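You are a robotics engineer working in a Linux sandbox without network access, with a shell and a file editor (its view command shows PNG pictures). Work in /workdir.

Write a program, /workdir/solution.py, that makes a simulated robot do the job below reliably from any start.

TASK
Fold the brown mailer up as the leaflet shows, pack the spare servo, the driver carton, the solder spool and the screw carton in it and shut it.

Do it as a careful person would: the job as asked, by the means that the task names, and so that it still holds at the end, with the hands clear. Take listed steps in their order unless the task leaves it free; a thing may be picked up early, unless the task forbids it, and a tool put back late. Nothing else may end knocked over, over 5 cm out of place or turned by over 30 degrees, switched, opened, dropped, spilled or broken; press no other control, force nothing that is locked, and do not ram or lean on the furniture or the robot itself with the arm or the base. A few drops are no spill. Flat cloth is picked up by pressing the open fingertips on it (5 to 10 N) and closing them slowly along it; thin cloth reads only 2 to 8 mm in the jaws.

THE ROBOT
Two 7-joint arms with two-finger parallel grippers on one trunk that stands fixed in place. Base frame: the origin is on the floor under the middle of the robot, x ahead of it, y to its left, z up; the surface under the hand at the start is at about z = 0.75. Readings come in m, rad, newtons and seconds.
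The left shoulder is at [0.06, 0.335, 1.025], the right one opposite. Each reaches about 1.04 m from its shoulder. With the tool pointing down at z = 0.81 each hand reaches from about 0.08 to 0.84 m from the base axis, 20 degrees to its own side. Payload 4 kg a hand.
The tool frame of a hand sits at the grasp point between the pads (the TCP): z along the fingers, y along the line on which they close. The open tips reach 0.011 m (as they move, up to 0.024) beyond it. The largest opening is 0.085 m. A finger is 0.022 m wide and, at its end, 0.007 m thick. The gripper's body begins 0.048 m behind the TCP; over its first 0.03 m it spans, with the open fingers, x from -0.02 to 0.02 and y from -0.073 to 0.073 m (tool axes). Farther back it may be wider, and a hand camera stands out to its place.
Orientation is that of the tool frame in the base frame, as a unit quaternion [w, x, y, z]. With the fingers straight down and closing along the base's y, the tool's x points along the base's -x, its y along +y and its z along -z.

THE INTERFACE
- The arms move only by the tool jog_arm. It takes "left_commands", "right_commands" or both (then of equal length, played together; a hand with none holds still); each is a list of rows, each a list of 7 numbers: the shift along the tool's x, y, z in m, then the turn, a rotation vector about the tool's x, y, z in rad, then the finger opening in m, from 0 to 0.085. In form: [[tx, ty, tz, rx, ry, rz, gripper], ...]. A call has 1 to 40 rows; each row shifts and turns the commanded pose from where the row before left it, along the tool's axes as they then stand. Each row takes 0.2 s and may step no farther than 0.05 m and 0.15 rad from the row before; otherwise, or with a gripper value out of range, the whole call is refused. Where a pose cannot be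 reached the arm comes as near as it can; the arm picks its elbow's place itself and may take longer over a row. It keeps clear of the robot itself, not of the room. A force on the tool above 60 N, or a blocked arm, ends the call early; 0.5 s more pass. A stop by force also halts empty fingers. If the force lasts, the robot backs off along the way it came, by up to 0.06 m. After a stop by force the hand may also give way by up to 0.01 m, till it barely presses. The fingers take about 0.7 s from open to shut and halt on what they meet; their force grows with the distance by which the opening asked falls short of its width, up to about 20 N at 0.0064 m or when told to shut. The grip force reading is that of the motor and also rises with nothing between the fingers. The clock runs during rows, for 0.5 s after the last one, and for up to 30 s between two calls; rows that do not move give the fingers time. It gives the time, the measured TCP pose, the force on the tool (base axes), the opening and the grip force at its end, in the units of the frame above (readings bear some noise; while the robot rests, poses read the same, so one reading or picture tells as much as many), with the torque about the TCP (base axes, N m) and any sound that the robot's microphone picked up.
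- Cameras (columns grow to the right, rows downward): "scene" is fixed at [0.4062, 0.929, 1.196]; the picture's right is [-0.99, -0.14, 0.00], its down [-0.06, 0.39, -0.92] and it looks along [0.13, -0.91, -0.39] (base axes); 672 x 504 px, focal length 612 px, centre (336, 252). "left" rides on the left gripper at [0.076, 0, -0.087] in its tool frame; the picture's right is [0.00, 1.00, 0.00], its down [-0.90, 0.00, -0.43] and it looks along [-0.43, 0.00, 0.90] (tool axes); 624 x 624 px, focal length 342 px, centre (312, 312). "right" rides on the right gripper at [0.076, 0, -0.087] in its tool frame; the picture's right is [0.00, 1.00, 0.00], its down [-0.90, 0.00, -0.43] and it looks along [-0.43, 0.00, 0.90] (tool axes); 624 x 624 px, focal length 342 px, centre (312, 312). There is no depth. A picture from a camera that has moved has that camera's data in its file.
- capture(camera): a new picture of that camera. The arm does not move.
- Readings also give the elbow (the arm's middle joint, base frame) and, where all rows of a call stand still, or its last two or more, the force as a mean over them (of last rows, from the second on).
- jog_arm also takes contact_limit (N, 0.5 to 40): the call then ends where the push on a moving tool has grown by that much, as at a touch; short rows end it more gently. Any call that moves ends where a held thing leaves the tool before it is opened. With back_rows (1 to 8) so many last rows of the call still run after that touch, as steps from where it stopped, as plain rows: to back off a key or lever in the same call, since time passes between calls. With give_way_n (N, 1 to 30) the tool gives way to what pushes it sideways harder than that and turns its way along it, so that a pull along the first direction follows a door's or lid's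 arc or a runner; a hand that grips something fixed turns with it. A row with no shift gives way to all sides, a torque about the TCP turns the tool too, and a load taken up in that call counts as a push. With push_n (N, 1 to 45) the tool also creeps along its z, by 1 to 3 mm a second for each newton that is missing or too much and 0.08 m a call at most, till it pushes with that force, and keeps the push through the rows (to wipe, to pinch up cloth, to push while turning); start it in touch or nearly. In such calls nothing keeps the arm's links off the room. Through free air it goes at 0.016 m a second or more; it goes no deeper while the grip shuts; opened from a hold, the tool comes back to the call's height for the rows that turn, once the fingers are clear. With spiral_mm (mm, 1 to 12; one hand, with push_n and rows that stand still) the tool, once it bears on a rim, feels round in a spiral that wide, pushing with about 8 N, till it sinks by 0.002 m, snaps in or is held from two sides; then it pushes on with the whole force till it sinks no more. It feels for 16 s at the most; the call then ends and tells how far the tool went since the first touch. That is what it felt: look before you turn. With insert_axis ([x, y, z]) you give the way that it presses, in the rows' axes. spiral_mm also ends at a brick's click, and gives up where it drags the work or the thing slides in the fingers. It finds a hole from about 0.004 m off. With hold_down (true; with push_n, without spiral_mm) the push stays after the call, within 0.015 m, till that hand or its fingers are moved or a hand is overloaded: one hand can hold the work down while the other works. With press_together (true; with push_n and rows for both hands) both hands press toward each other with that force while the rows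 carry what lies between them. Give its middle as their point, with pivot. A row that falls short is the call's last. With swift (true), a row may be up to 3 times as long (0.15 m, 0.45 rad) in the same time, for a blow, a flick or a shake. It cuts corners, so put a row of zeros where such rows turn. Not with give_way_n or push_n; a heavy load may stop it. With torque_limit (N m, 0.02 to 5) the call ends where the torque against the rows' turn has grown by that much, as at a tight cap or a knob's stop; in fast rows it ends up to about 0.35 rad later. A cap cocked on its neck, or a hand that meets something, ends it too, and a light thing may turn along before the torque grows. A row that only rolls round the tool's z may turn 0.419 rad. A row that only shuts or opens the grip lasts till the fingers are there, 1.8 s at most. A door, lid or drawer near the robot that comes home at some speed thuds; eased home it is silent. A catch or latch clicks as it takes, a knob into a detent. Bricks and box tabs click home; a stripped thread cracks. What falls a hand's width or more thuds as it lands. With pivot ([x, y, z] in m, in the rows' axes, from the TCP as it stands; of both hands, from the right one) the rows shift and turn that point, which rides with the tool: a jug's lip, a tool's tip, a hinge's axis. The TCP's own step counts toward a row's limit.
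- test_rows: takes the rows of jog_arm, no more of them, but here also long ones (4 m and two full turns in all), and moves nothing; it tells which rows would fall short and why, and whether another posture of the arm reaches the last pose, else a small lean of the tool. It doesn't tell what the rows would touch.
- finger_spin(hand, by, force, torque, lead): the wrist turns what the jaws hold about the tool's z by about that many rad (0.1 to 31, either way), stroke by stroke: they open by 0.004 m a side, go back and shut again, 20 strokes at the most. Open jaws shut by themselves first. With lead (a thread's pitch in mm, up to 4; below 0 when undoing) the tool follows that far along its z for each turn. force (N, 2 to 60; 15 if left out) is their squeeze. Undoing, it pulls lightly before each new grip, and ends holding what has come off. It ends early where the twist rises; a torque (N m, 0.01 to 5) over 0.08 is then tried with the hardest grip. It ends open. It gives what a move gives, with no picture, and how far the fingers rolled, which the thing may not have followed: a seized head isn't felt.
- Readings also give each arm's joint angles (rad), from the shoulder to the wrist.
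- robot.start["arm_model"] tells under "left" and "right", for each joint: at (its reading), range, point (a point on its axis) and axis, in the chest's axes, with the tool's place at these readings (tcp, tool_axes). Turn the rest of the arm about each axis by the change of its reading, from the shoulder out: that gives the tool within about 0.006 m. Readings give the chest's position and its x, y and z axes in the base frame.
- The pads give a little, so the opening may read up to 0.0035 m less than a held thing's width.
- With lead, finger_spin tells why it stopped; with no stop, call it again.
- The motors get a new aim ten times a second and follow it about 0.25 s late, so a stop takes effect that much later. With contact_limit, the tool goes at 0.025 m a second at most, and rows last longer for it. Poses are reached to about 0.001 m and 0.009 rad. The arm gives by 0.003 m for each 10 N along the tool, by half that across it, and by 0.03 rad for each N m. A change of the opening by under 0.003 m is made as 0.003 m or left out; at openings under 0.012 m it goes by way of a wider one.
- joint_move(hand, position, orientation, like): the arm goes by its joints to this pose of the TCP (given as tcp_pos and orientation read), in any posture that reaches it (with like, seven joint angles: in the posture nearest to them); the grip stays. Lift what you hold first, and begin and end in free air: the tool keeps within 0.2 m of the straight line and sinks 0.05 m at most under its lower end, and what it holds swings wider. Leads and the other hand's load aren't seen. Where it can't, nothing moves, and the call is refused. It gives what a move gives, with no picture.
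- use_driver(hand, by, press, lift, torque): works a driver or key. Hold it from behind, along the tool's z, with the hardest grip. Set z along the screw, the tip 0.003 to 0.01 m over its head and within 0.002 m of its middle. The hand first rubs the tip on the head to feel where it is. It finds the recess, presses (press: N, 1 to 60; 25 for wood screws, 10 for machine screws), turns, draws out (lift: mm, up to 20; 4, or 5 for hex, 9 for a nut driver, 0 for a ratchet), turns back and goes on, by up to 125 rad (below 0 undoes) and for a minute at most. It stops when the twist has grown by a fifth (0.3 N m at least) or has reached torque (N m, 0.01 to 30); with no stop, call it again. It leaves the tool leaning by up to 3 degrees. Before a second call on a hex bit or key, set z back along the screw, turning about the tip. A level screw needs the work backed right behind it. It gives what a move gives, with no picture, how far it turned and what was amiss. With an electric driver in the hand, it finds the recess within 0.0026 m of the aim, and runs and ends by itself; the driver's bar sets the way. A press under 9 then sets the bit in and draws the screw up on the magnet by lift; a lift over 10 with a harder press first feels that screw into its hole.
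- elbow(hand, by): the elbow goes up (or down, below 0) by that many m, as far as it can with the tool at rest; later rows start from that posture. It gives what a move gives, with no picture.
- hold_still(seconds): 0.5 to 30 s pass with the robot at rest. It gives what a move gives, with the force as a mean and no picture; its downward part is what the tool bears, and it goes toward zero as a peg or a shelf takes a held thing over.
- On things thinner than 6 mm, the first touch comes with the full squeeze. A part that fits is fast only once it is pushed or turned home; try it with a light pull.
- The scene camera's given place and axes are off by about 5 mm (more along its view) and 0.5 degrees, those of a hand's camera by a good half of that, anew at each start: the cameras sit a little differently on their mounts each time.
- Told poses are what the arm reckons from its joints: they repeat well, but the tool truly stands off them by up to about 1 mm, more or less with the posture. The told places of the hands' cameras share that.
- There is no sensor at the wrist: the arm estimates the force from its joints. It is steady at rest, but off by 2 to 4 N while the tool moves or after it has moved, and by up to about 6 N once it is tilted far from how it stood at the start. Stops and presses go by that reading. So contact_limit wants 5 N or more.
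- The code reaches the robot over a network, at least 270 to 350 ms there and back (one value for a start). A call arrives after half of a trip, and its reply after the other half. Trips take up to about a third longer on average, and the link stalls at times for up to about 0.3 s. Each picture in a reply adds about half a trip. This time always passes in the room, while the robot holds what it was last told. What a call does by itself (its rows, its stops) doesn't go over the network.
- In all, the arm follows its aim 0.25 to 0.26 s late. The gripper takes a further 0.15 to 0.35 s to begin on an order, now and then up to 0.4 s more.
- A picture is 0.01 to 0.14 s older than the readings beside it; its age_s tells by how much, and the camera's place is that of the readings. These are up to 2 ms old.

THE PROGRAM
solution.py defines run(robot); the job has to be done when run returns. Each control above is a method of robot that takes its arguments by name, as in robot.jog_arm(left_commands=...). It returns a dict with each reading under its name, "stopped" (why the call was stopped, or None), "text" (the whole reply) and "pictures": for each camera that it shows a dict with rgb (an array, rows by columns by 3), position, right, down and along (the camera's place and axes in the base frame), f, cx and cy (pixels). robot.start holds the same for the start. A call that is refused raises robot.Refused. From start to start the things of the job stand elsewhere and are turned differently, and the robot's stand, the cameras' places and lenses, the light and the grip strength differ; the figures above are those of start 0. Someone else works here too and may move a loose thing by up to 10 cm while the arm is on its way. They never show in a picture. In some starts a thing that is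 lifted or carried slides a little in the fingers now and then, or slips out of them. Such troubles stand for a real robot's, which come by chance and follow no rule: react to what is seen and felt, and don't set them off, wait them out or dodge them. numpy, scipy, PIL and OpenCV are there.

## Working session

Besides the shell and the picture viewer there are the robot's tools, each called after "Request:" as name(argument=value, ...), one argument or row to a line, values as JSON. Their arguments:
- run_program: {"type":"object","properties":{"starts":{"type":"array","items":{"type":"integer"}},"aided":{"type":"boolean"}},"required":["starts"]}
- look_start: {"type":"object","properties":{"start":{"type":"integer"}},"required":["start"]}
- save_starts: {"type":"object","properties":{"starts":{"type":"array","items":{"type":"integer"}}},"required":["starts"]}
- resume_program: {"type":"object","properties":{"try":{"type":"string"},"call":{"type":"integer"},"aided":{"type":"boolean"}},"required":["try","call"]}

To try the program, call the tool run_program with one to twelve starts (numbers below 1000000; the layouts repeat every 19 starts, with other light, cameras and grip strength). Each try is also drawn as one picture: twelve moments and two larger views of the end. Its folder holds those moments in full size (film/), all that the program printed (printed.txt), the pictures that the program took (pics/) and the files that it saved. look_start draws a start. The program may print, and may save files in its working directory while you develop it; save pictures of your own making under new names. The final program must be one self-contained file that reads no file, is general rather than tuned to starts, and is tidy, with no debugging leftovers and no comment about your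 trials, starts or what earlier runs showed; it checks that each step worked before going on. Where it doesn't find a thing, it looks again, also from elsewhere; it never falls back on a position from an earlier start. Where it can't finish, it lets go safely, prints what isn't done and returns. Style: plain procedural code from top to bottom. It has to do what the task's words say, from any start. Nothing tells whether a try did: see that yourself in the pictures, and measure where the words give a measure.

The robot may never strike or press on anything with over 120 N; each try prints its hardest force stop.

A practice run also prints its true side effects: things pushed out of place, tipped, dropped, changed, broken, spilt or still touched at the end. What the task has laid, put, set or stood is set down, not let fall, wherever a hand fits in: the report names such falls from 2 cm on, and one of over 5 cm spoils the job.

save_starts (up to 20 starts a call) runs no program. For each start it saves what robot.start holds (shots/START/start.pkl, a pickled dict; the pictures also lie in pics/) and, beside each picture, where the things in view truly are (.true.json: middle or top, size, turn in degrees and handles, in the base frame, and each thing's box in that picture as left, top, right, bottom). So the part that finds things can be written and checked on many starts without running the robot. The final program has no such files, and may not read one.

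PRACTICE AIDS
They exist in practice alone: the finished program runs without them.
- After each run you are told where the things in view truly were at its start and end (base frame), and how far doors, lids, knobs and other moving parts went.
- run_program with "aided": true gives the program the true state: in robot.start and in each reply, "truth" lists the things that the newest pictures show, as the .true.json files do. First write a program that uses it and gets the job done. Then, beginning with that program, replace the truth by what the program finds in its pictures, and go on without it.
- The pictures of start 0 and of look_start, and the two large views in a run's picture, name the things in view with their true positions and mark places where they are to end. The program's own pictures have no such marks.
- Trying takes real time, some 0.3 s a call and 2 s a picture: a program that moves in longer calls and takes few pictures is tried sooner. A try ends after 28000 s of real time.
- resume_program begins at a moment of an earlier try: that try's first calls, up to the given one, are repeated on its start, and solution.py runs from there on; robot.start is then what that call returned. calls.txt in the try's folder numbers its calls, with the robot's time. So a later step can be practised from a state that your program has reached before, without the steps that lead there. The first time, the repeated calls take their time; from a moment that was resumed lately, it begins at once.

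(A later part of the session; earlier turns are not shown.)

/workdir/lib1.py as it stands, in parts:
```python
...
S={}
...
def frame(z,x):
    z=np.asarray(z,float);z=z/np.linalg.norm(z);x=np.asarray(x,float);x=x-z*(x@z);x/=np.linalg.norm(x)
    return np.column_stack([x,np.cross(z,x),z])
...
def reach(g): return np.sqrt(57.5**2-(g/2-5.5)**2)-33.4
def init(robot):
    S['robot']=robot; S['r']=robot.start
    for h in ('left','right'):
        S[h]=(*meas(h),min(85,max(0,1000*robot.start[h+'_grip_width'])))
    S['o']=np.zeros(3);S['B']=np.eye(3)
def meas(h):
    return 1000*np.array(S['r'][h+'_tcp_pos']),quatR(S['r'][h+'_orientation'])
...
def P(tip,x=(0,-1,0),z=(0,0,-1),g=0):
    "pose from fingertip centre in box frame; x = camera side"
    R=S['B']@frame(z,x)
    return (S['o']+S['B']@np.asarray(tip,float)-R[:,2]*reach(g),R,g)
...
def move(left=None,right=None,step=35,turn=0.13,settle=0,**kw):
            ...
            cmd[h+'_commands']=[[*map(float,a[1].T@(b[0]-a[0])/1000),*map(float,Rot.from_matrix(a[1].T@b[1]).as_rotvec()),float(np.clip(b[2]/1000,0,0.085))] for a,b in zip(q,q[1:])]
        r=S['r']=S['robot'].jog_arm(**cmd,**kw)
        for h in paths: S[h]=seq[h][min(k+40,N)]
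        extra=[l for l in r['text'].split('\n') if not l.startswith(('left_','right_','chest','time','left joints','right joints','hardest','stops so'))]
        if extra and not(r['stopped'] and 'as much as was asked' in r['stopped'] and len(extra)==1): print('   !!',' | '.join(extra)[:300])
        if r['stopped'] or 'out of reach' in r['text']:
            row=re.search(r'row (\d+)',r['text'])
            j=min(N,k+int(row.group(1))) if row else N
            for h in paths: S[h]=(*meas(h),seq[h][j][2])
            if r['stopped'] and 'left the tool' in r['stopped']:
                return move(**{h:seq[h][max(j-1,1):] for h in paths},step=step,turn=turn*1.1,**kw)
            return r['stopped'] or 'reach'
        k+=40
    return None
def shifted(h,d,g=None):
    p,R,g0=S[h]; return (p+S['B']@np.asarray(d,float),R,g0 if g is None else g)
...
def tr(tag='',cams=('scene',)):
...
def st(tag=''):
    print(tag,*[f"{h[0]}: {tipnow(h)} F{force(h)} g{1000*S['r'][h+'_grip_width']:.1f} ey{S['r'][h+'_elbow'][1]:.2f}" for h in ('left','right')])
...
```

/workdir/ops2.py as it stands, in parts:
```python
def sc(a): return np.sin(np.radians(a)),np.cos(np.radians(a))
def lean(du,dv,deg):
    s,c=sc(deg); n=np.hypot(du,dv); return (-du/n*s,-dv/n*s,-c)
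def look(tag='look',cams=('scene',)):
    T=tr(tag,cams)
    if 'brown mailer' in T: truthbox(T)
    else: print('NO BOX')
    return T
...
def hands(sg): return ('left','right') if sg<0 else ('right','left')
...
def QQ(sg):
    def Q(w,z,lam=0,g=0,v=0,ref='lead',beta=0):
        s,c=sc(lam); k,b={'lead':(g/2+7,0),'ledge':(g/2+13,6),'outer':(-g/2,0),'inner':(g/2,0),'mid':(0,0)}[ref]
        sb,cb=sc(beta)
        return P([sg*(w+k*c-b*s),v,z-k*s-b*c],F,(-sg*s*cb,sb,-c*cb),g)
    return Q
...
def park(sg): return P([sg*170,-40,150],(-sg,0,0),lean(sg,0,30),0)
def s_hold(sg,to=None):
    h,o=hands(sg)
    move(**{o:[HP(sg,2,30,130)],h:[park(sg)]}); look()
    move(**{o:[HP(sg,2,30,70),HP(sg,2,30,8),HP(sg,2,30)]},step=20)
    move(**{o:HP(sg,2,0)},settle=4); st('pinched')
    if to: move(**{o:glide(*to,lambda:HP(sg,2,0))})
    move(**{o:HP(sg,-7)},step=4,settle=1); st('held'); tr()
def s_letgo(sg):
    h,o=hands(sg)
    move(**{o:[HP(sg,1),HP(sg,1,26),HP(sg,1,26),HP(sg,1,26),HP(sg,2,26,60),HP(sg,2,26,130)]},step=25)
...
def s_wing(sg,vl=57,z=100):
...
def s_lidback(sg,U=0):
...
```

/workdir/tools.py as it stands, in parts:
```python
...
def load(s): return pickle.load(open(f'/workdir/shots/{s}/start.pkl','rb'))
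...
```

```bash
cd /workdir; cat > pr.sh <<'E'
#!/bin/bash
f=$(ls -d runs/$1_* | head -1)
sed 's/ tilt 0//; s/LFE=90 LIW=99//; s/LOW=90 LWT=80//; s/RIW=1 //; s/LLW=1 //; s/LID=0 //' $f/printed.txt
E
./pr.sh 036 | head -22 | cut -c1-220
```

```text
look box [353. 203. 751.] yaw -88.0 BW=85 FW=88 LFE=90 LIW=100 LOW=90 LWT=79 RFE=-5
look box [0. 0. 1.] yaw -88.0 BW=85 FW=88 LFE=90 LIW=100 LOW=90 LWT=79 RFE=-5 RWT=1 TF=3
pinched l: [-15.5 -54.8  10.2] F[ 1.7 -0.9 -0.2] g2.7 ey0.55 r: [170.3 -41.  149.6] F[ 2.2 -0.9 -2.8] g0.0 ey-0.38
held l: [-16.  -55.1  10. ] F[ 0.2 -2.9 25.4] g2.7 ey0.55 r: [163.7 -57.3 149.7] F[ 2.4 -0.7 -2.6] g0.0 ey-0.38
 box [-0. -1.  2.] yaw -90.0 BW=84 FW=90 LFE=90 LIW=100  RFE=-5 ROW=1
front ear l: [-15.9 -55.    9.9] F[-0.  -2.7 24.7] g2.7 ey0.55 r: [ 96.4 -31.8  14.3] F[ 3.1 -2.3 -1.5] g0.0 ey-0.35
 box [-0. -1.  2.] yaw -90.0 BW=84 FW=90 LFE=90 LIW=100  RBE=-24 ROW=1 TF=3
back ear l: [-15.9 -55.    9.7] F[-0.  -2.4 23.5] g2.7 ey0.55 r: [96.3 30.3 13.8] F[ 3.8  0.1 -1. ] g0.0 ey-0.40
 box [-0. -1.  2.] yaw -90.0 BW=89 FW=90 LFE=90 LIW=100  RBE=72 ROW=1 TF=3
kinked box [-0. -1.  2.] yaw -90.0 BW=89 FW=90 LFE=90 LIW=100  RBE=36 TF=3
   !! stopped in row 9 (right hand): the held thing left the tool; the commanded pose is now the measured one
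 l: [-16.1 -54.8  10. ] F[ 0.2 -0.5 -0.7] g3.3 ey0.55 r: [49.6 -0.1 13.7] F[ 4.1 -1.5 -1.8] g50.4 ey-0.32
50 box [-1. -1.  2.] yaw -90.0 BW=88 FW=89 LFE=90 LIW=100  RBE=151 TF=3
ears box [-0. -1.  2.] yaw -90.0 BW=88 FW=89 LFE=90 LIW=100  RBE=87 TF=3
rolled box [-1. -1. 13.] yaw -90.0 tilt 7 BW=88 FW=86 LFE=89 LIW=99  RBE=87 RFE=87
down l: [-17.  -54.5   9.6] F[ 0.7 -1.3  3.8] g2.7 ey0.55 r: [190.6  -8.    8.8] F[ 2.7 -0.1 -1.7] g0.0 ey-0.48
 box [-1.  0.  2.] yaw -90.0 BW=88 FW=89   RBE=87 RIW=6 ROW=11 RWT=7
 l: [-17.5 -54.1   9.3] F[-1.3 -1.4  2.9] g3.3 ey0.55 r: [71.3 -7.3 64.3] F[ 5.  -0.2  1.4] g37.5 ey-0.36
up box [-2.  0.  1.] yaw -90.0 BW=88 FW=89   RBE=90 ROW=90 TF=3
   !! heard: click, click
 l: [-16.3 -54.8   9.5] F[ 0.6 -0.5  4.7] g2.7 ey0.55 r: [60.7 14.5 24.9] F[ 2.1 -0.2  1.9] g46.8 ey-0.14
0deg box [-1. -1.  1.] yaw -90.0 BW=88 FW=89   RBE=90 RIW=35 ROW=90 TF=3
```

View /workdir/runs/036_start16/film.png

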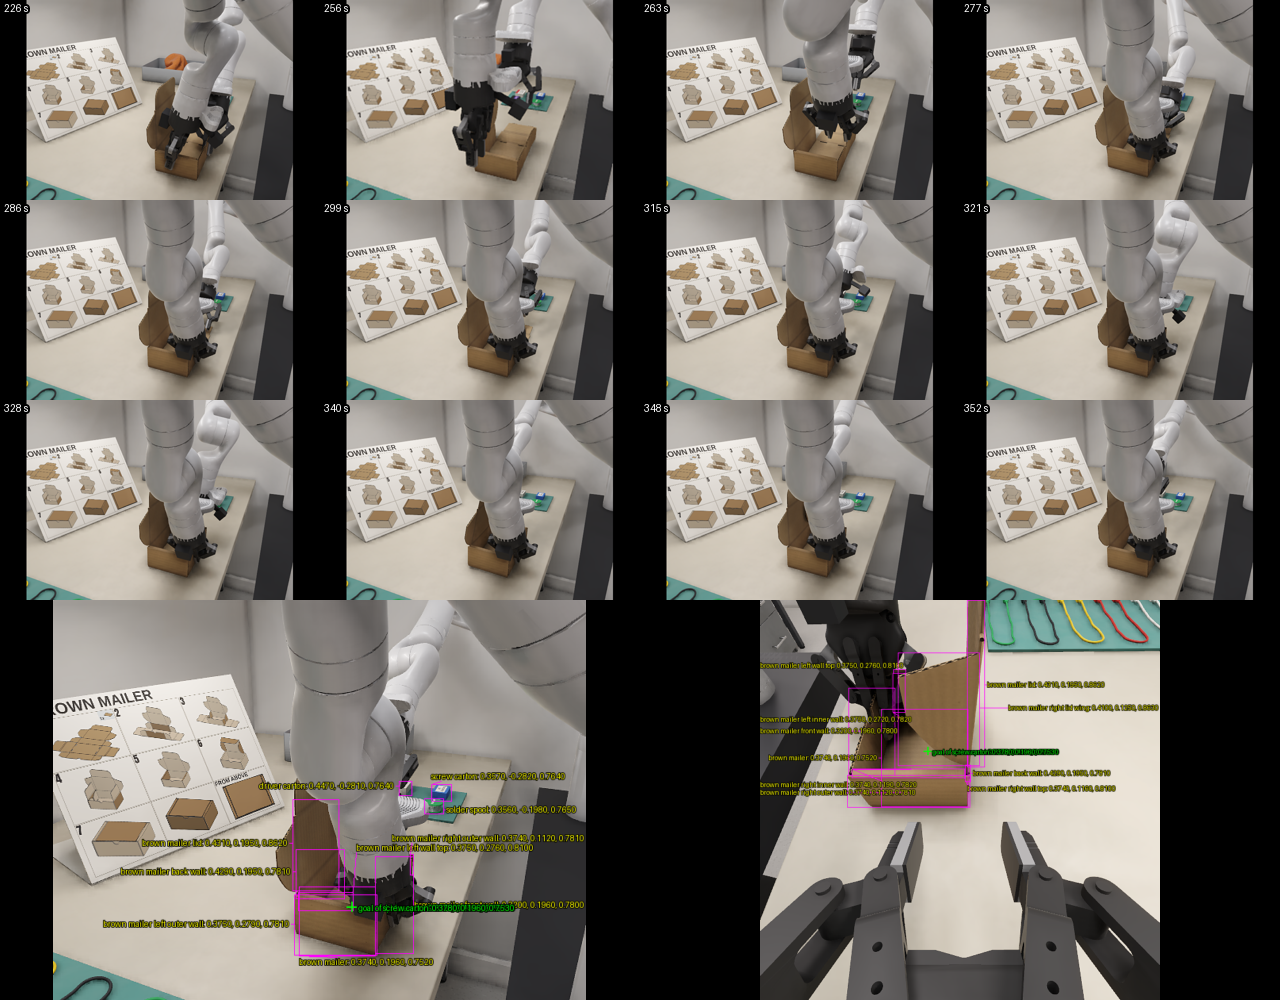

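```bash
cd /workdir
python3 - <<'E'
s=open('lib1.py').read()
old=s[s.index("            for h in paths: S[h]=(*meas(h),seq[h][j][2])"):s.index("            return r['stopped'] or 'reach'")]
new='''            rest={h:seq[h][max(j-1,1):] if h in paths else [S[h]] for h in ('left','right')}
            for h in rest: S[h]=(*meas(h),seq[h][j][2] if h in paths else S[h][2])
            if r['stopped'] and 'left the tool' in r['stopped']:
                return move(**rest,step=step,turn=turn*1.1,**kw)
'''
open('lib1.py','w').write(s.replace(old,new))
E
cat >> ops2.py <<'E'
def s_pack():
    T=tr('items',('scene','right')); h='right'
    slots={'spare servo':(-28,23,54,20),'driver carton':(-30,-17,50,17),'solder spool':(32,23,40,18),'screw carton':(31,-17,48,17)}
    for n,(u,v,L,H) in slots.items():
        t=T[n]; c=1000*np.array(t['centre']); yaw=t['yaw']; print(n,c,yaw,t['size'])
        az=(yaw+90+10)%180-10; az=az+180 if az<10 else az
        R=frame((0,0,-1),(*sc(az)[::-1],0))
        G=lambda z,g:(np.array([c[0],c[1],z+reach(g)]),R,g)
        z0=c[2]-H/2+6
        move(right=[G(880,L+20),G(z0+30,L+20)]); move(right=[G(z0,L+20)],step=10,settle=1)
        move(right=[(G(z0,L)[0],R,0)],settle=5); st('grip')
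        g=1000*S['r']['right_grip_width']
        D=lambda z,g1=0:(P([u,v,z],F,g=g)[0],P([0,0,0],F)[1],g1)
        move(right=[(G(850,L)[0],R,0),D(100),D(40)]); move(right=[D(20)],step=5,settle=1); st('in')
        move(right=[D(20,L+5)],settle=4); st('open'); move(right=[D(110,L+5)])
        T2=tr('placed',('right',)); t=T2.get(n)
        if t: print('   at',S['B'].T@(1000*np.array(t['centre'])-S['o']),t['yaw'],t['tilt'])
def s_shut(sg=1,beta=18):
    h,o=hands(sg); look(); Q=QQ(-sg)
    def B(th,s,g,b=beta,U=10):
        sn,c=sc(th); sb,cb=sc(b); p=np.array([55-s*sn+1.5*c,59.5+s*c+1.5*sn])-g/2*np.array([cb,sb])
        return P([sg*U,*p],(-sg,0,0),lean(0,-1,b),g)
    def fold(th,tf,r,b=beta):
        d=lambda a:np.array([-sc(a)[0],sc(a)[1]]); n=lambda a:np.array(sc(a)[::-1])
        A=np.array([55,59.5])+105*d(th)+r*d(th+tf)+1.5*n(th+tf)
        s,g=np.linalg.solve(np.column_stack([d(th),-n(b)]),A-np.array([55,59.5])-1.5*n(th))
        print('fold',th,tf,round(s),round(g))
        return B(th,s,min(g,85),b)
    def corner(th,b,g=85):
        sn,c=sc(th); sb,cb=sc(b); p=np.array([57-105*sn,59.5+105*c])+np.array([cb,sb])*(1.5-g/2)+22*np.array([sb,-cb])
        return P([sg*10,*p],(-sg,0,0),lean(0,-1,b),g)
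    K=lambda w,z:Q(w,z,30,0,-5,'mid')
    move(**{o:[K(110,110),K(88,68)],h:[P([sg*10,100,260],(-sg,0,0),g=85),shifted0(corner(-58,0),[0,0,60]),corner(-58,0)]})
    move(**{o:[K(84.5,61),K(81.5,53.5)]},step=3,settle=1); st('press')
    move(**{h:[corner(t,b) for t,b in ((-40,0),(-25,0),(-10,2),(5,6),(20,12))]},step=10); st(); tr('20',('scene',o))
    move(**{h:[B(30,85,85,16),B(40,85,85),B(50,85,85)]},step=8); st(); tr('50',('scene',o))
    move(**{h:[fold(52,60,50),fold(52,75,48),fold(52,90,45)]},step=5,settle=2); st(); tr('f90',('scene',o))
    move(**{h:[fold(53,102,42),fold(53,112,40)]},step=3,settle=2); st(); tr('f112',('scene',o))
    move(**{h:[fold(57,112,38),fold(61,111,36),fold(65,110,33)]},step=3,settle=2); st(); tr('65',('scene',o))
    move(**{h:[B(68,55,70),B(72,62,85),B(80,72,85),B(88,80,85),B(94,82,85)]},step=4,settle=2); st(); tr('home',('scene',o))
    move(**{h:[shifted(h,[0,0,100])],o:[K(84.5,61),K(88,68),K(130,130)]}); tr('free',('scene',o))
    S['robot'].hold_still(seconds=15); tr('later',('scene',o))
def shifted0(p,d): return (p[0]+S['B']@np.asarray(d,float),p[1],p[2])
E
cat > e.py <<'E'
def run(robot):
    init(robot); look(); S['left']=(*S['left'][:2],0)
    s_letgo(1); move(left=park(-1),right=park(1)); s_hold(-1); s_wing(-1); s_lidback(-1); s_letgo(-1)
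    move(left=[P([-200,0,200],(1,0,0),lean(-1,0,20),0)],right=[P([250,-20,200],F,g=70)]); look()
    s_pack(); s_shut()
E
cat lib1.py ops2.py e.py > solution.py; tail -3 runs/036_start16/calls.txt; python3 -c "
import json
for t in json.load(open('shots/16/pics/000_scene.true.json'))['things']:
    if 'mailer' not in t['name']: print(t)"
```

```text
180 347.8 s capture
181 351.6 s jog_arm
182 351.9 s capture
{'name': 'spare servo', 'centre': [0.446, -0.197, 0.766], 'size': [0.054, 0.036, 0.02], 'yaw': -89.0, 'tilt': 0, 'foot_top_z': [0.756, 0.776], 'box': [410, 240, 439, 262]}
{'name': 'driver carton', 'centre': [0.447, -0.281, 0.764], 'size': [0.05, 0.036, 0.017], 'yaw': -89.0, 'tilt': 0, 'foot_top_z': [0.756, 0.773], 'box': [425, 226, 452, 246]}
{'name': 'solder spool', 'centre': [0.356, -0.198, 0.765], 'size': [0.04, 0.04, 0.018], 'yaw': -89.0, 'tilt': 0, 'foot_top_z': [0.756, 0.774], 'box': [466, 250, 492, 269]}
{'name': 'screw carton', 'centre': [0.357, -0.282, 0.764], 'size': [0.048, 0.032, 0.017], 'yaw': -89.0, 'tilt': 0, 'foot_top_z': [0.756, 0.773], 'box': [477, 232, 502, 253]}
{'name': 'picking board', 'centre': [0.401, -0.24, 0.753], 'size': [0.17, 0.19, 0.006], 'yaw': -89.0, 'tilt': 0, 'foot_top_z': [0.75, 0.756], 'box': [389, 230, 522, 282]}
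```

Request:
resume_program(
  try="036_start16",
  call=182,
  aided=true,
)

```text
start 16: the program ran to its end; ended at 559 s after 95 calls; force stops 0; side effects: none; picture: runs/037_start16/film.png
truly, at the start (base frame, m): brown mailer middle [0.416, 0.099, 0.751], turned -96.0 degrees; spare servo middle [0.446, -0.197, 0.766], turned -89.0 degrees; brown mailer inside top [0.42, 0.099, 0.753], turned -96.0 degrees; driver carton middle [0.447, -0.281, 0.764], turned -89.0 degrees; solder spool middle [0.356, -0.198, 0.765], turned -89.0 degrees; screw carton middle [0.357, -0.282, 0.764], turned -89.0 degrees; brown mailer back wall middle [0.499, 0.091, 0.751], turned to -0.0 degrees (shut 90.0, open 0.0); picking board middle [0.401, -0.24, 0.753], turned -89.0 degrees; brown mailer left outer wall middle [0.427, 0.211, 0.751], turned to -0.0 degrees (shut 90.0, open 0.0); brown mailer left back ear middle [0.508, 0.194, 0.751], turned to 0.0 degrees (shut 90.0, open 0.0); brown mailer front wall middle [0.334, 0.108, 0.751], turned to 0.0 degrees (shut 90.0, open 0.0); brown mailer right back ear middle [0.487, -0.012, 0.751], turned to 0.0 degrees (shut 90.0, open 0.0); brown mailer right outer wall middle [0.405, -0.013, 0.751], turned to -0.0 degrees (shut 90.0, open 0.0); brown mailer left wall top middle [0.431, 0.243, 0.751], turned to 0.0 degrees (shut 90.0, open 0.0); brown mailer lid middle [0.58, 0.083, 0.751], turned to -0.0 degrees (shut 90.0, open 0.0); brown mailer left front ear middle [0.345, 0.21, 0.751], turned to -0.0 degrees (shut 90.0, open 0.0)
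truly, at the end (base frame, m): brown mailer middle [0.404, 0.272, 0.751], turned -102.0 degrees; spare servo middle [0.422, 0.255, 0.763], turned -104.0 degrees; brown mailer inside top [0.408, 0.271, 0.753], turned -102.0 degrees; driver carton middle [0.382, 0.267, 0.761], turned -103.0 degrees; solder spool middle [0.39, 0.208, 0.773], turned 168.0 degrees; screw carton middle [0.354, 0.16, 0.758], turned -90.0 degrees; brown mailer left wall top middle [0.42, 0.35, 0.81], turned to 80.7 degrees (shut 90.0, open 0.0); brown mailer left lid wing middle [0.493, 0.325, 0.862], turned to 94.0 degrees (shut 90.0, open 0.0); brown mailer front wall middle [0.351, 0.283, 0.78], turned to 89.8 degrees (shut 90.0, open 0.0); brown mailer left outer wall middle [0.421, 0.353, 0.781], turned to 89.6 degrees (shut 90.0, open 0.0); brown mailer left inner wall middle [0.42, 0.347, 0.782], turned to 98.5 degrees (shut 90.0, open 0.0); brown mailer right wall top middle [0.387, 0.193, 0.809], turned to 91.7 degrees (shut 90.0, open 0.0); brown mailer left front ear middle [0.391, 0.357, 0.779], turned to 89.5 degrees (shut 90.0, open 0.0); brown mailer right inner wall middle [0.388, 0.197, 0.781], turned to 87.6 degrees (shut 90.0, open 0.0); brown mailer right outer wall middle [0.386, 0.19, 0.781], turned to 89.5 degrees (shut 90.0, open 0.0); brown mailer right lid wing middle [0.463, 0.185, 0.862], turned to 89.4 degrees (shut 90.0, open 0.0)
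truly, parts that move: brown mailer back wall turns from 90 (shut) to 0 (open) degrees: -0 at the start, -0 to 91.3 on the way, 89.3 at the end; brown mailer left outer wall turns from 90 (shut) to 0 (open) degrees: -0 at the start, -0 to 90.4 on the way, 89.6 at the end; brown mailer left back ear turns from 90 (shut) to 0 (open) degrees: 0 at the start, 0 to 90 on the way, 89.5 at the end; brown mailer front wall turns from 90 (shut) to 0 (open) degrees: 0 at the start, 0 to 91.3 on the way, 89.8 at the end; brown mailer right back ear turns from 90 (shut) to 0 (open) degrees: 0 at the start, -24.1 to 151.3 on the way, 89.5 at the end; brown mailer right outer wall turns from 90 (shut) to 0 (open) degrees: -0 at the start, -0 to 90.5 on the way, 89.5 at the end; brown mailer left wall top turns from 90 (shut) to 0 (open) degrees: 0 at the start, 0 to 80.7 on the way, 80.7 at the end; brown mailer lid turns from 90 (shut) to 0 (open) degrees: -0 at the start, -83 to 4.2 on the way, -43.9 at the end
sured one
   !! the right upper arm leant on something, up to 9 N
in l: [-200.7   -1.7  200.2] F[ 0.3 -1.  -0.2] g0.0 ey0.56 r: [ 35.4 -16.8  23.2] F[ 1.8  0.2 -0.5] g48.0 ey-0.15
open l: [-200.7   -1.7  200.2] F[ 0.4 -1.  -0.3] g0.0 ey0.56 r: [ 35.5 -17.2  24. ] F[ 2.3  0.8 -1. ] g52.8 ey-0.15
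placed box [-84.  30.   1.] yaw -103.0 tilt 0 FW=90 LLW=94 LWT=81 LID=-42 RBE=90 RFE=90 RIW=88 RLW=89 ROW=90 RWT=92
   at [ 36. -21.   8.] -90.0 0
look box [-84.  30.   1.] yaw -103.0 tilt 0 BW=89 FW=90 LLW=94 LWT=81 LID=-42 RFE=90 RIW=88 RLW=89 ROW=90 RWT=92
   !! right hand out of reach, approached as far as the arm can: row 13 (row 13: joint 4 at its end (1 is at the shoulder); short by 0.011 m and 0.087 rad)
press l: [-83.9  -4.2  58.8] F[-2.7 -3.8 12.3] g0.0 ey0.71 r: [ 43.3  72.4 228.7] F[ 0.6 -1.2 -1.1] g80.1 ey-0.03
 l: [-83.8  -3.7  58.7] F[-2.1 -2.8 11.7] g0.0 ey0.71 r: [ 10.8 -13.3 127. ] F[ 1.3  1.5 -0.7] g82.8 ey-0.02
20 box [1.  0.2 1. ] yaw -103.0 tilt 0 FW=90 LBE=90 LFE=90 LIW=99 LLW=94 LOW=90 LWT=81 LID=-44 RLW=89 RWT=92
 l: [-83.7  -3.7  58.7] F[-2.2 -1.5 12.1] g0.0 ey0.71 r: [ 10.9 -49.5 100.6] F[ 1.1  1.6 -0.6] g82.8 ey-0.01
50 box [1.  0.2 1. ] yaw -103.0 tilt 0 FW=90 LBE=90 LFE=90 LIW=99 LLW=94 LOW=90 LWT=81 RFE=90 RIW=88 RWT=92
fold 52 60 102 53
fold 52 75 87 57
fold 52 90 75 56
 l: [-83.6  -3.6  58.6] F[-2.1 -1.5 12. ] g0.0 ey0.71 r: [ 10.4 -30.   97.7] F[2.8 1.7 0.4] g57.6 ey-0.01
f90 box [1.  0.2 1. ] yaw -103.0 tilt 0 FW=90 LBE=90 LFE=90 LIW=99 LLW=94 LOW=90 LWT=81 RFE=90 RIW=88 RWT=92
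fold 53 102 68 52
fold 53 112 64 48
 l: [-83.5  -3.6  58.6] F[-1.9 -1.5 12. ] g0.0 ey0.71 r: [ 11.  -17.7  91.3] F[ 1.4  0.7 -0.9] g48.3 ey-0.02
f112 box [1.  0.2 1. ] yaw -103.0 tilt 0 FW=90 LBE=90 LFE=90 LIW=99 LLW=94 LOW=90 LWT=81 RFE=90 RIW=88 RWT=92
fold 57 112 62 48
fold 61 111 60 49
fold 65 110 60 48
 l: [-83.7  -3.4  58.3] F[-1.9 -1.7 12.2] g0.0 ey0.71 r: [ 11.3 -21.1  77.8] F[ 1.3  1.4 -1.1] g48.3 ey-0.01
65 box [1.  0.2 1. ] yaw -103.0 tilt 0 FW=90 LBE=90 LFE=90 LIW=99 LLW=94 LOW=90 LWT=81 RFE=90 RIW=88 RWT=92
 l: [-81.7  -4.5  53.5] F[ 1.9 -0.3  0.1] g0.0 ey0.71 r: [ 10.9 -65.9  41.7] F[ 1.7  1.1 -1.2] g85.2 ey0.00
home box [8.  0.8 1. ] yaw -102.0 tilt 0 FW=90 LBE=90 LFE=90 LIW=98 LLW=94 LOW=90 LWT=81 RFE=90 RIW=88 RWT=92
free box [8.  0.8 1. ] yaw -102.0 tilt 0 FW=90 LBE=90 LFE=90 LIW=98 LLW=94 LOW=90 LWT=81 RFE=90 RIW=88 ROW=90 RWT=92
later box [8.  0.8 1. ] yaw -102.0 tilt 0 FW=90 LBE=90 LIW=98 LLW=94 LOW=90 LWT=81 RFE=90 RIW=88 ROW=90 RWT=92
```

```bash
cd /workdir; ./pr.sh 037 | head -50 | sed 's/LBE=90//; s/RBE=90//; s/RFE=90//; s/ROW=90//' | cut -c1-200; sed -n 183,225p runs/037_start16/calls.txt | tr '\n' ';'
```

```text
look box [374. 196. 752.] yaw -90.0 BW=89 FW=89     RIW=99 RLW=95 RWT=80
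look box [-1.  0.  1.] yaw -90.0 FW=90 LID=-1   RIW=99 RLW=95  RWT=80 TF=3
pinched l: [-168.2  -40.   150.2] F[ 1.3 -1.9 -1.2] g0.0 ey0.61 r: [ 16.  -53.5   9.4] F[ 1.5 -0.5 -1.3] g2.7 ey-0.18
held l: [-168.1  -40.2  150.3] F[ 1.4 -1.8 -1.2] g0.0 ey0.61 r: [ 15.8 -53.4   9.3] F[ 5.6 -1.1 14.2] g2.7 ey-0.18
 box [0. 1. 2.] yaw -90.0 BW=89 FW=90     RIW=99 RLW=95  RWT=80
 l: [-104.8   65.5  100.1] F[ 1.6  0.5 -2. ] g45.6 ey0.71 r: [ 15.  -53.5   9.2] F[ 6.7 -2.9 12.9] g2.7 ey-0.17
40 box [-1.  1.  4.] yaw -90.0 tilt 2 BW=91 FW=91   LLW=21    RIW=99 RLW=95  RWT=80
 l: [-78.9  52.6  99.7] F[-0.8 -0.4 -2.1] g45.9 ey0.70 r: [ 15.  -52.7   8.8] F[ 5.2 -2.  11.5] g3.3 ey-0.17
90 box [0. 1. 3.] yaw -91.0 tilt 2 BW=91 FW=91   LLW=91  LID=4   RIW=99  RWT=80
 l: [-44.6  53.8 100.1] F[ 0.9 -2.  -2.8] g45.6 ey0.69 r: [ 14.9 -52.2   8.9] F[ 5.2 -0.5 11. ] g3.3 ey-0.17
in box [0. 2. 2.] yaw -91.0 BW=90 FW=90  LIW=99 LLW=143  LID=-1   RIW=99  RWT=80 TF=3
 l: [-44.7  55.2 100.8] F[-0.  -1.8 -1.4] g7.5 ey0.69 r: [ 14.7 -52.3   8.6] F[ 4.   0.6 10.5] g3.3 ey-0.17
squeezed box [0. 2. 2.] yaw -91.0 BW=89 FW=90  LIW=99 LLW=172    RIW=99  RWT=80 TF=3
wing box [-1.  2.  2.] yaw -91.0 BW=89 FW=90   LLW=94    RIW=99 RLW=95  RWT=80
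flap l: [ -0.   60.6 197.4] F[ 0.4  0.1 -0.2] g3.3 ey0.41 r: [ 13.8 -52.3   8.1] F[ 2.3  0.3 10.4] g3.3 ey-0.17
 box [-1.  2.  2.] yaw -90.0 BW=89 FW=90  LOW=90 LID=-2   RIW=99  RWT=80 TF=2
 l: [  0.3 147.8  99.6] F[-1.6  0.8  3.7] g2.7 ey0.35 r: [ 13.9 -52.4   8.1] F[2.4 1.6 9.6] g2.7 ey-0.17
back box [-1.  2.  1.] yaw -90.0 BW=88 FW=90 LFE=90 LLW=94 LID=-83   RIW=99 RLW=95  RWT=80 TF=109
lid box [-1.  1.  2.] yaw -90.0 BW=89 FW=90     RIW=99  RWT=80 TF=56
look box [1. 1. 1.] yaw -90.0   LLW=94  RLW=95  RWT=80 TF=56
items box [0. 0. 1.] yaw -90.0   LLW=94  RIW=99 RLW=95  RWT=80 TF=56
spare servo [ 446. -197.  766.] -89.0 [0.054, 0.036, 0.02]
grip l: [-200.6   -1.4  201.2] F[ 1.8 -0.9 -0.9] g0.0 ey0.56 r: [393.1  70.5  11.1] F[ 0.1 -0.5 -0.7] g54.0 ey-0.50
in l: [-200.6   -1.4  201.2] F[ 1.1 -0.1 -1.2] g0.0 ey0.56 r: [-27.6  24.4  19.3] F[1.3 2.1 0. ] g54.0 ey-0.09
open l: [-200.6   -1.4  201.2] F[ 1.1 -0.1 -1.1] g0.0 ey0.56 r: [-27.7  24.5  20.7] F[1.4 2.2 0.5] g58.8 ey-0.09
placed box [-35.  -1.   1.] yaw -84.0 BW=89 LLW=94 LWT=80 LID=-42  RIW=99 RLW=95  RWT=80 TF=56
   at [-28.  26.  13.] -91.0 0
driver carton [ 447. -281.  764.] -89.0 [0.05, 0.036, 0.017]
grip l: [-200.6   -1.4  201.2] F[ 1.7 -1.  -1.1] g0.0 ey0.56 r: [477.2  71.4  10.6] F[ 1.   1.  -0.4] g49.2 ey-0.58
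in l: [-200.6   -1.4  201.2] F[ 0.6 -2.2 -1. ] g0.0 ey0.56 r: [-29.5 -16.2  19.2] F[ 2.5  0.6 -0.1] g49.2 ey-0.09
open l: [-200.6   -1.4  201.2] F[ 0.6 -2.2 -1. ] g0.0 ey0.56 r: [-29.6 -16.3  20.4] F[2.6 0.6 0. ] g55.2 ey-0.09
placed box [-35.  -1.   1.] yaw -84.0 BW=89 FW=90 LIW=99 LLW=94 LWT=80 LID=-42  RIW=99 RLW=95 RWT=80
   at [-30. -16.  11.] -89.0 0
solder spool [ 356. -198.  765.] -89.0 [0.04, 0.04, 0.018]
grip l: [-200.8   -1.3  201.2] F[ 0.4 -1.  -0.7] g0.0 ey0.56 r: [394.1 -19.6  11.3] F[1.3 1.  0. ] g39.9 ey-0.50
   !! stopped in row 5 (right hand): the held thing left the tool; the commanded pose is now the measured one
in l: [-200.5   -1.5  200.2] F[ 1.8 -0.5  0. ] g0.0 ey0.56 r: [31.7 23.7 19.5] F[0.5 1.  0.2] g27.3 ey-0.15
open l: [-200.6   -1.5  200.2] F[ 1.9 -0.7  0.2] g0.0 ey0.57 r: [31.8 23.  21.1] F[ 1.2  0.2 -0.4] g45.3 ey-0.15
placed box [-38.  12.   1.] yaw -88.0 BW=89 FW=90 LID=-44   RIW=87 RLW=89  RWT=92 TF=56
   at [27. 14. 23.] -178.0 90
screw carton [ 357. -282.  764.] -89.0 [0.048, 0.032, 0.017]
   !! the right upper arm leant on something, up to 30 N | stopped in row 15 (right hand): the arm was blocked (upper arm on something outside); the commanded pose is now the measured one
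   !! the right upper arm leant on something, up to 45 N
   !! the right upper arm leant on something, up to 45 N
grip l: [-202.2   -1.8  199.5] F[ 1.5 -0.5 -0.5] g0.0 ey0.56 r: [475.6 -15.7  14.2] F[ 1.8  1.  -2.1] g48.0 ey-0.59
   !! the right upper arm leant on something, up to 65 N | stopped in row 2 (right hand): the arm was blocked (upper arm on something outside); the commanded pose is now the measured one
   !! the right upper arm leant on something, up to 9 N
in l: [-200.7   -1.7  200.2] F[ 0.3 -1.  -0.2] g0.0 ey0.56 r: [ 35.4 -16.8  23.2] F[ 1.8  0.2 -0.5] g48.0 ey-0.15
open l: [-200.7   -1.7  200.2] F[ 0.4 -1.  -0.3] g0.0 ey0.56 r: [ 35.5 -17.2  24. ] F[ 2.3  0.8 -1. ] g52.8 ey-0.15
placed box [-84.  30.   1.] yaw -103.0 FW=90 LLW=94 LWT=81 LID=-42   RIW=88 RLW=89  RWT=92
183 352.5 s capture;184 356.1 s jog_arm;185 357.7 s jog_arm;186 359.2 s jog_arm;187 359.5 s capture;188 362.3 s jog_arm;189 364.9 s jog_arm;190 366.5 s jog_arm;191 366.8 s capture;192 369.8 s jog_arm;193 372.0 s jog_arm;194 372.4 s capture;195 374.5 s jog_arm;196 374.9 s capture;197 377.1 s jog_arm;198 377.4 s capture;199 379.8 s jog_arm;200 380.1 s capture;201 383.9 s jog_arm;202 384.4 s capture;203 388.4 s jog_arm;204 390.4 s jog_arm;205 390.7 s capture;206 395.1 s jog_arm;207 395.5 s capture;208 398.3 s jog_arm;209 400.3 s jog_arm;210 400.6 s capture;211 404.1 s jog_arm;212 408.8 s jog_arm;213 409.1 s capture;214 409.6 s capture;215 410.1 s capture;216 412.9 s jog_arm;217 414.6 s jog_arm;218 416.6 s jog_arm;219 421.0 s jog_arm;220 422.9 s jog_arm;221 425.1 s jog_arm;222 426.7 s jog_arm;223 427.0 s capture;224 431.6 s jog_arm;225 433.2 s jog_arm;
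```

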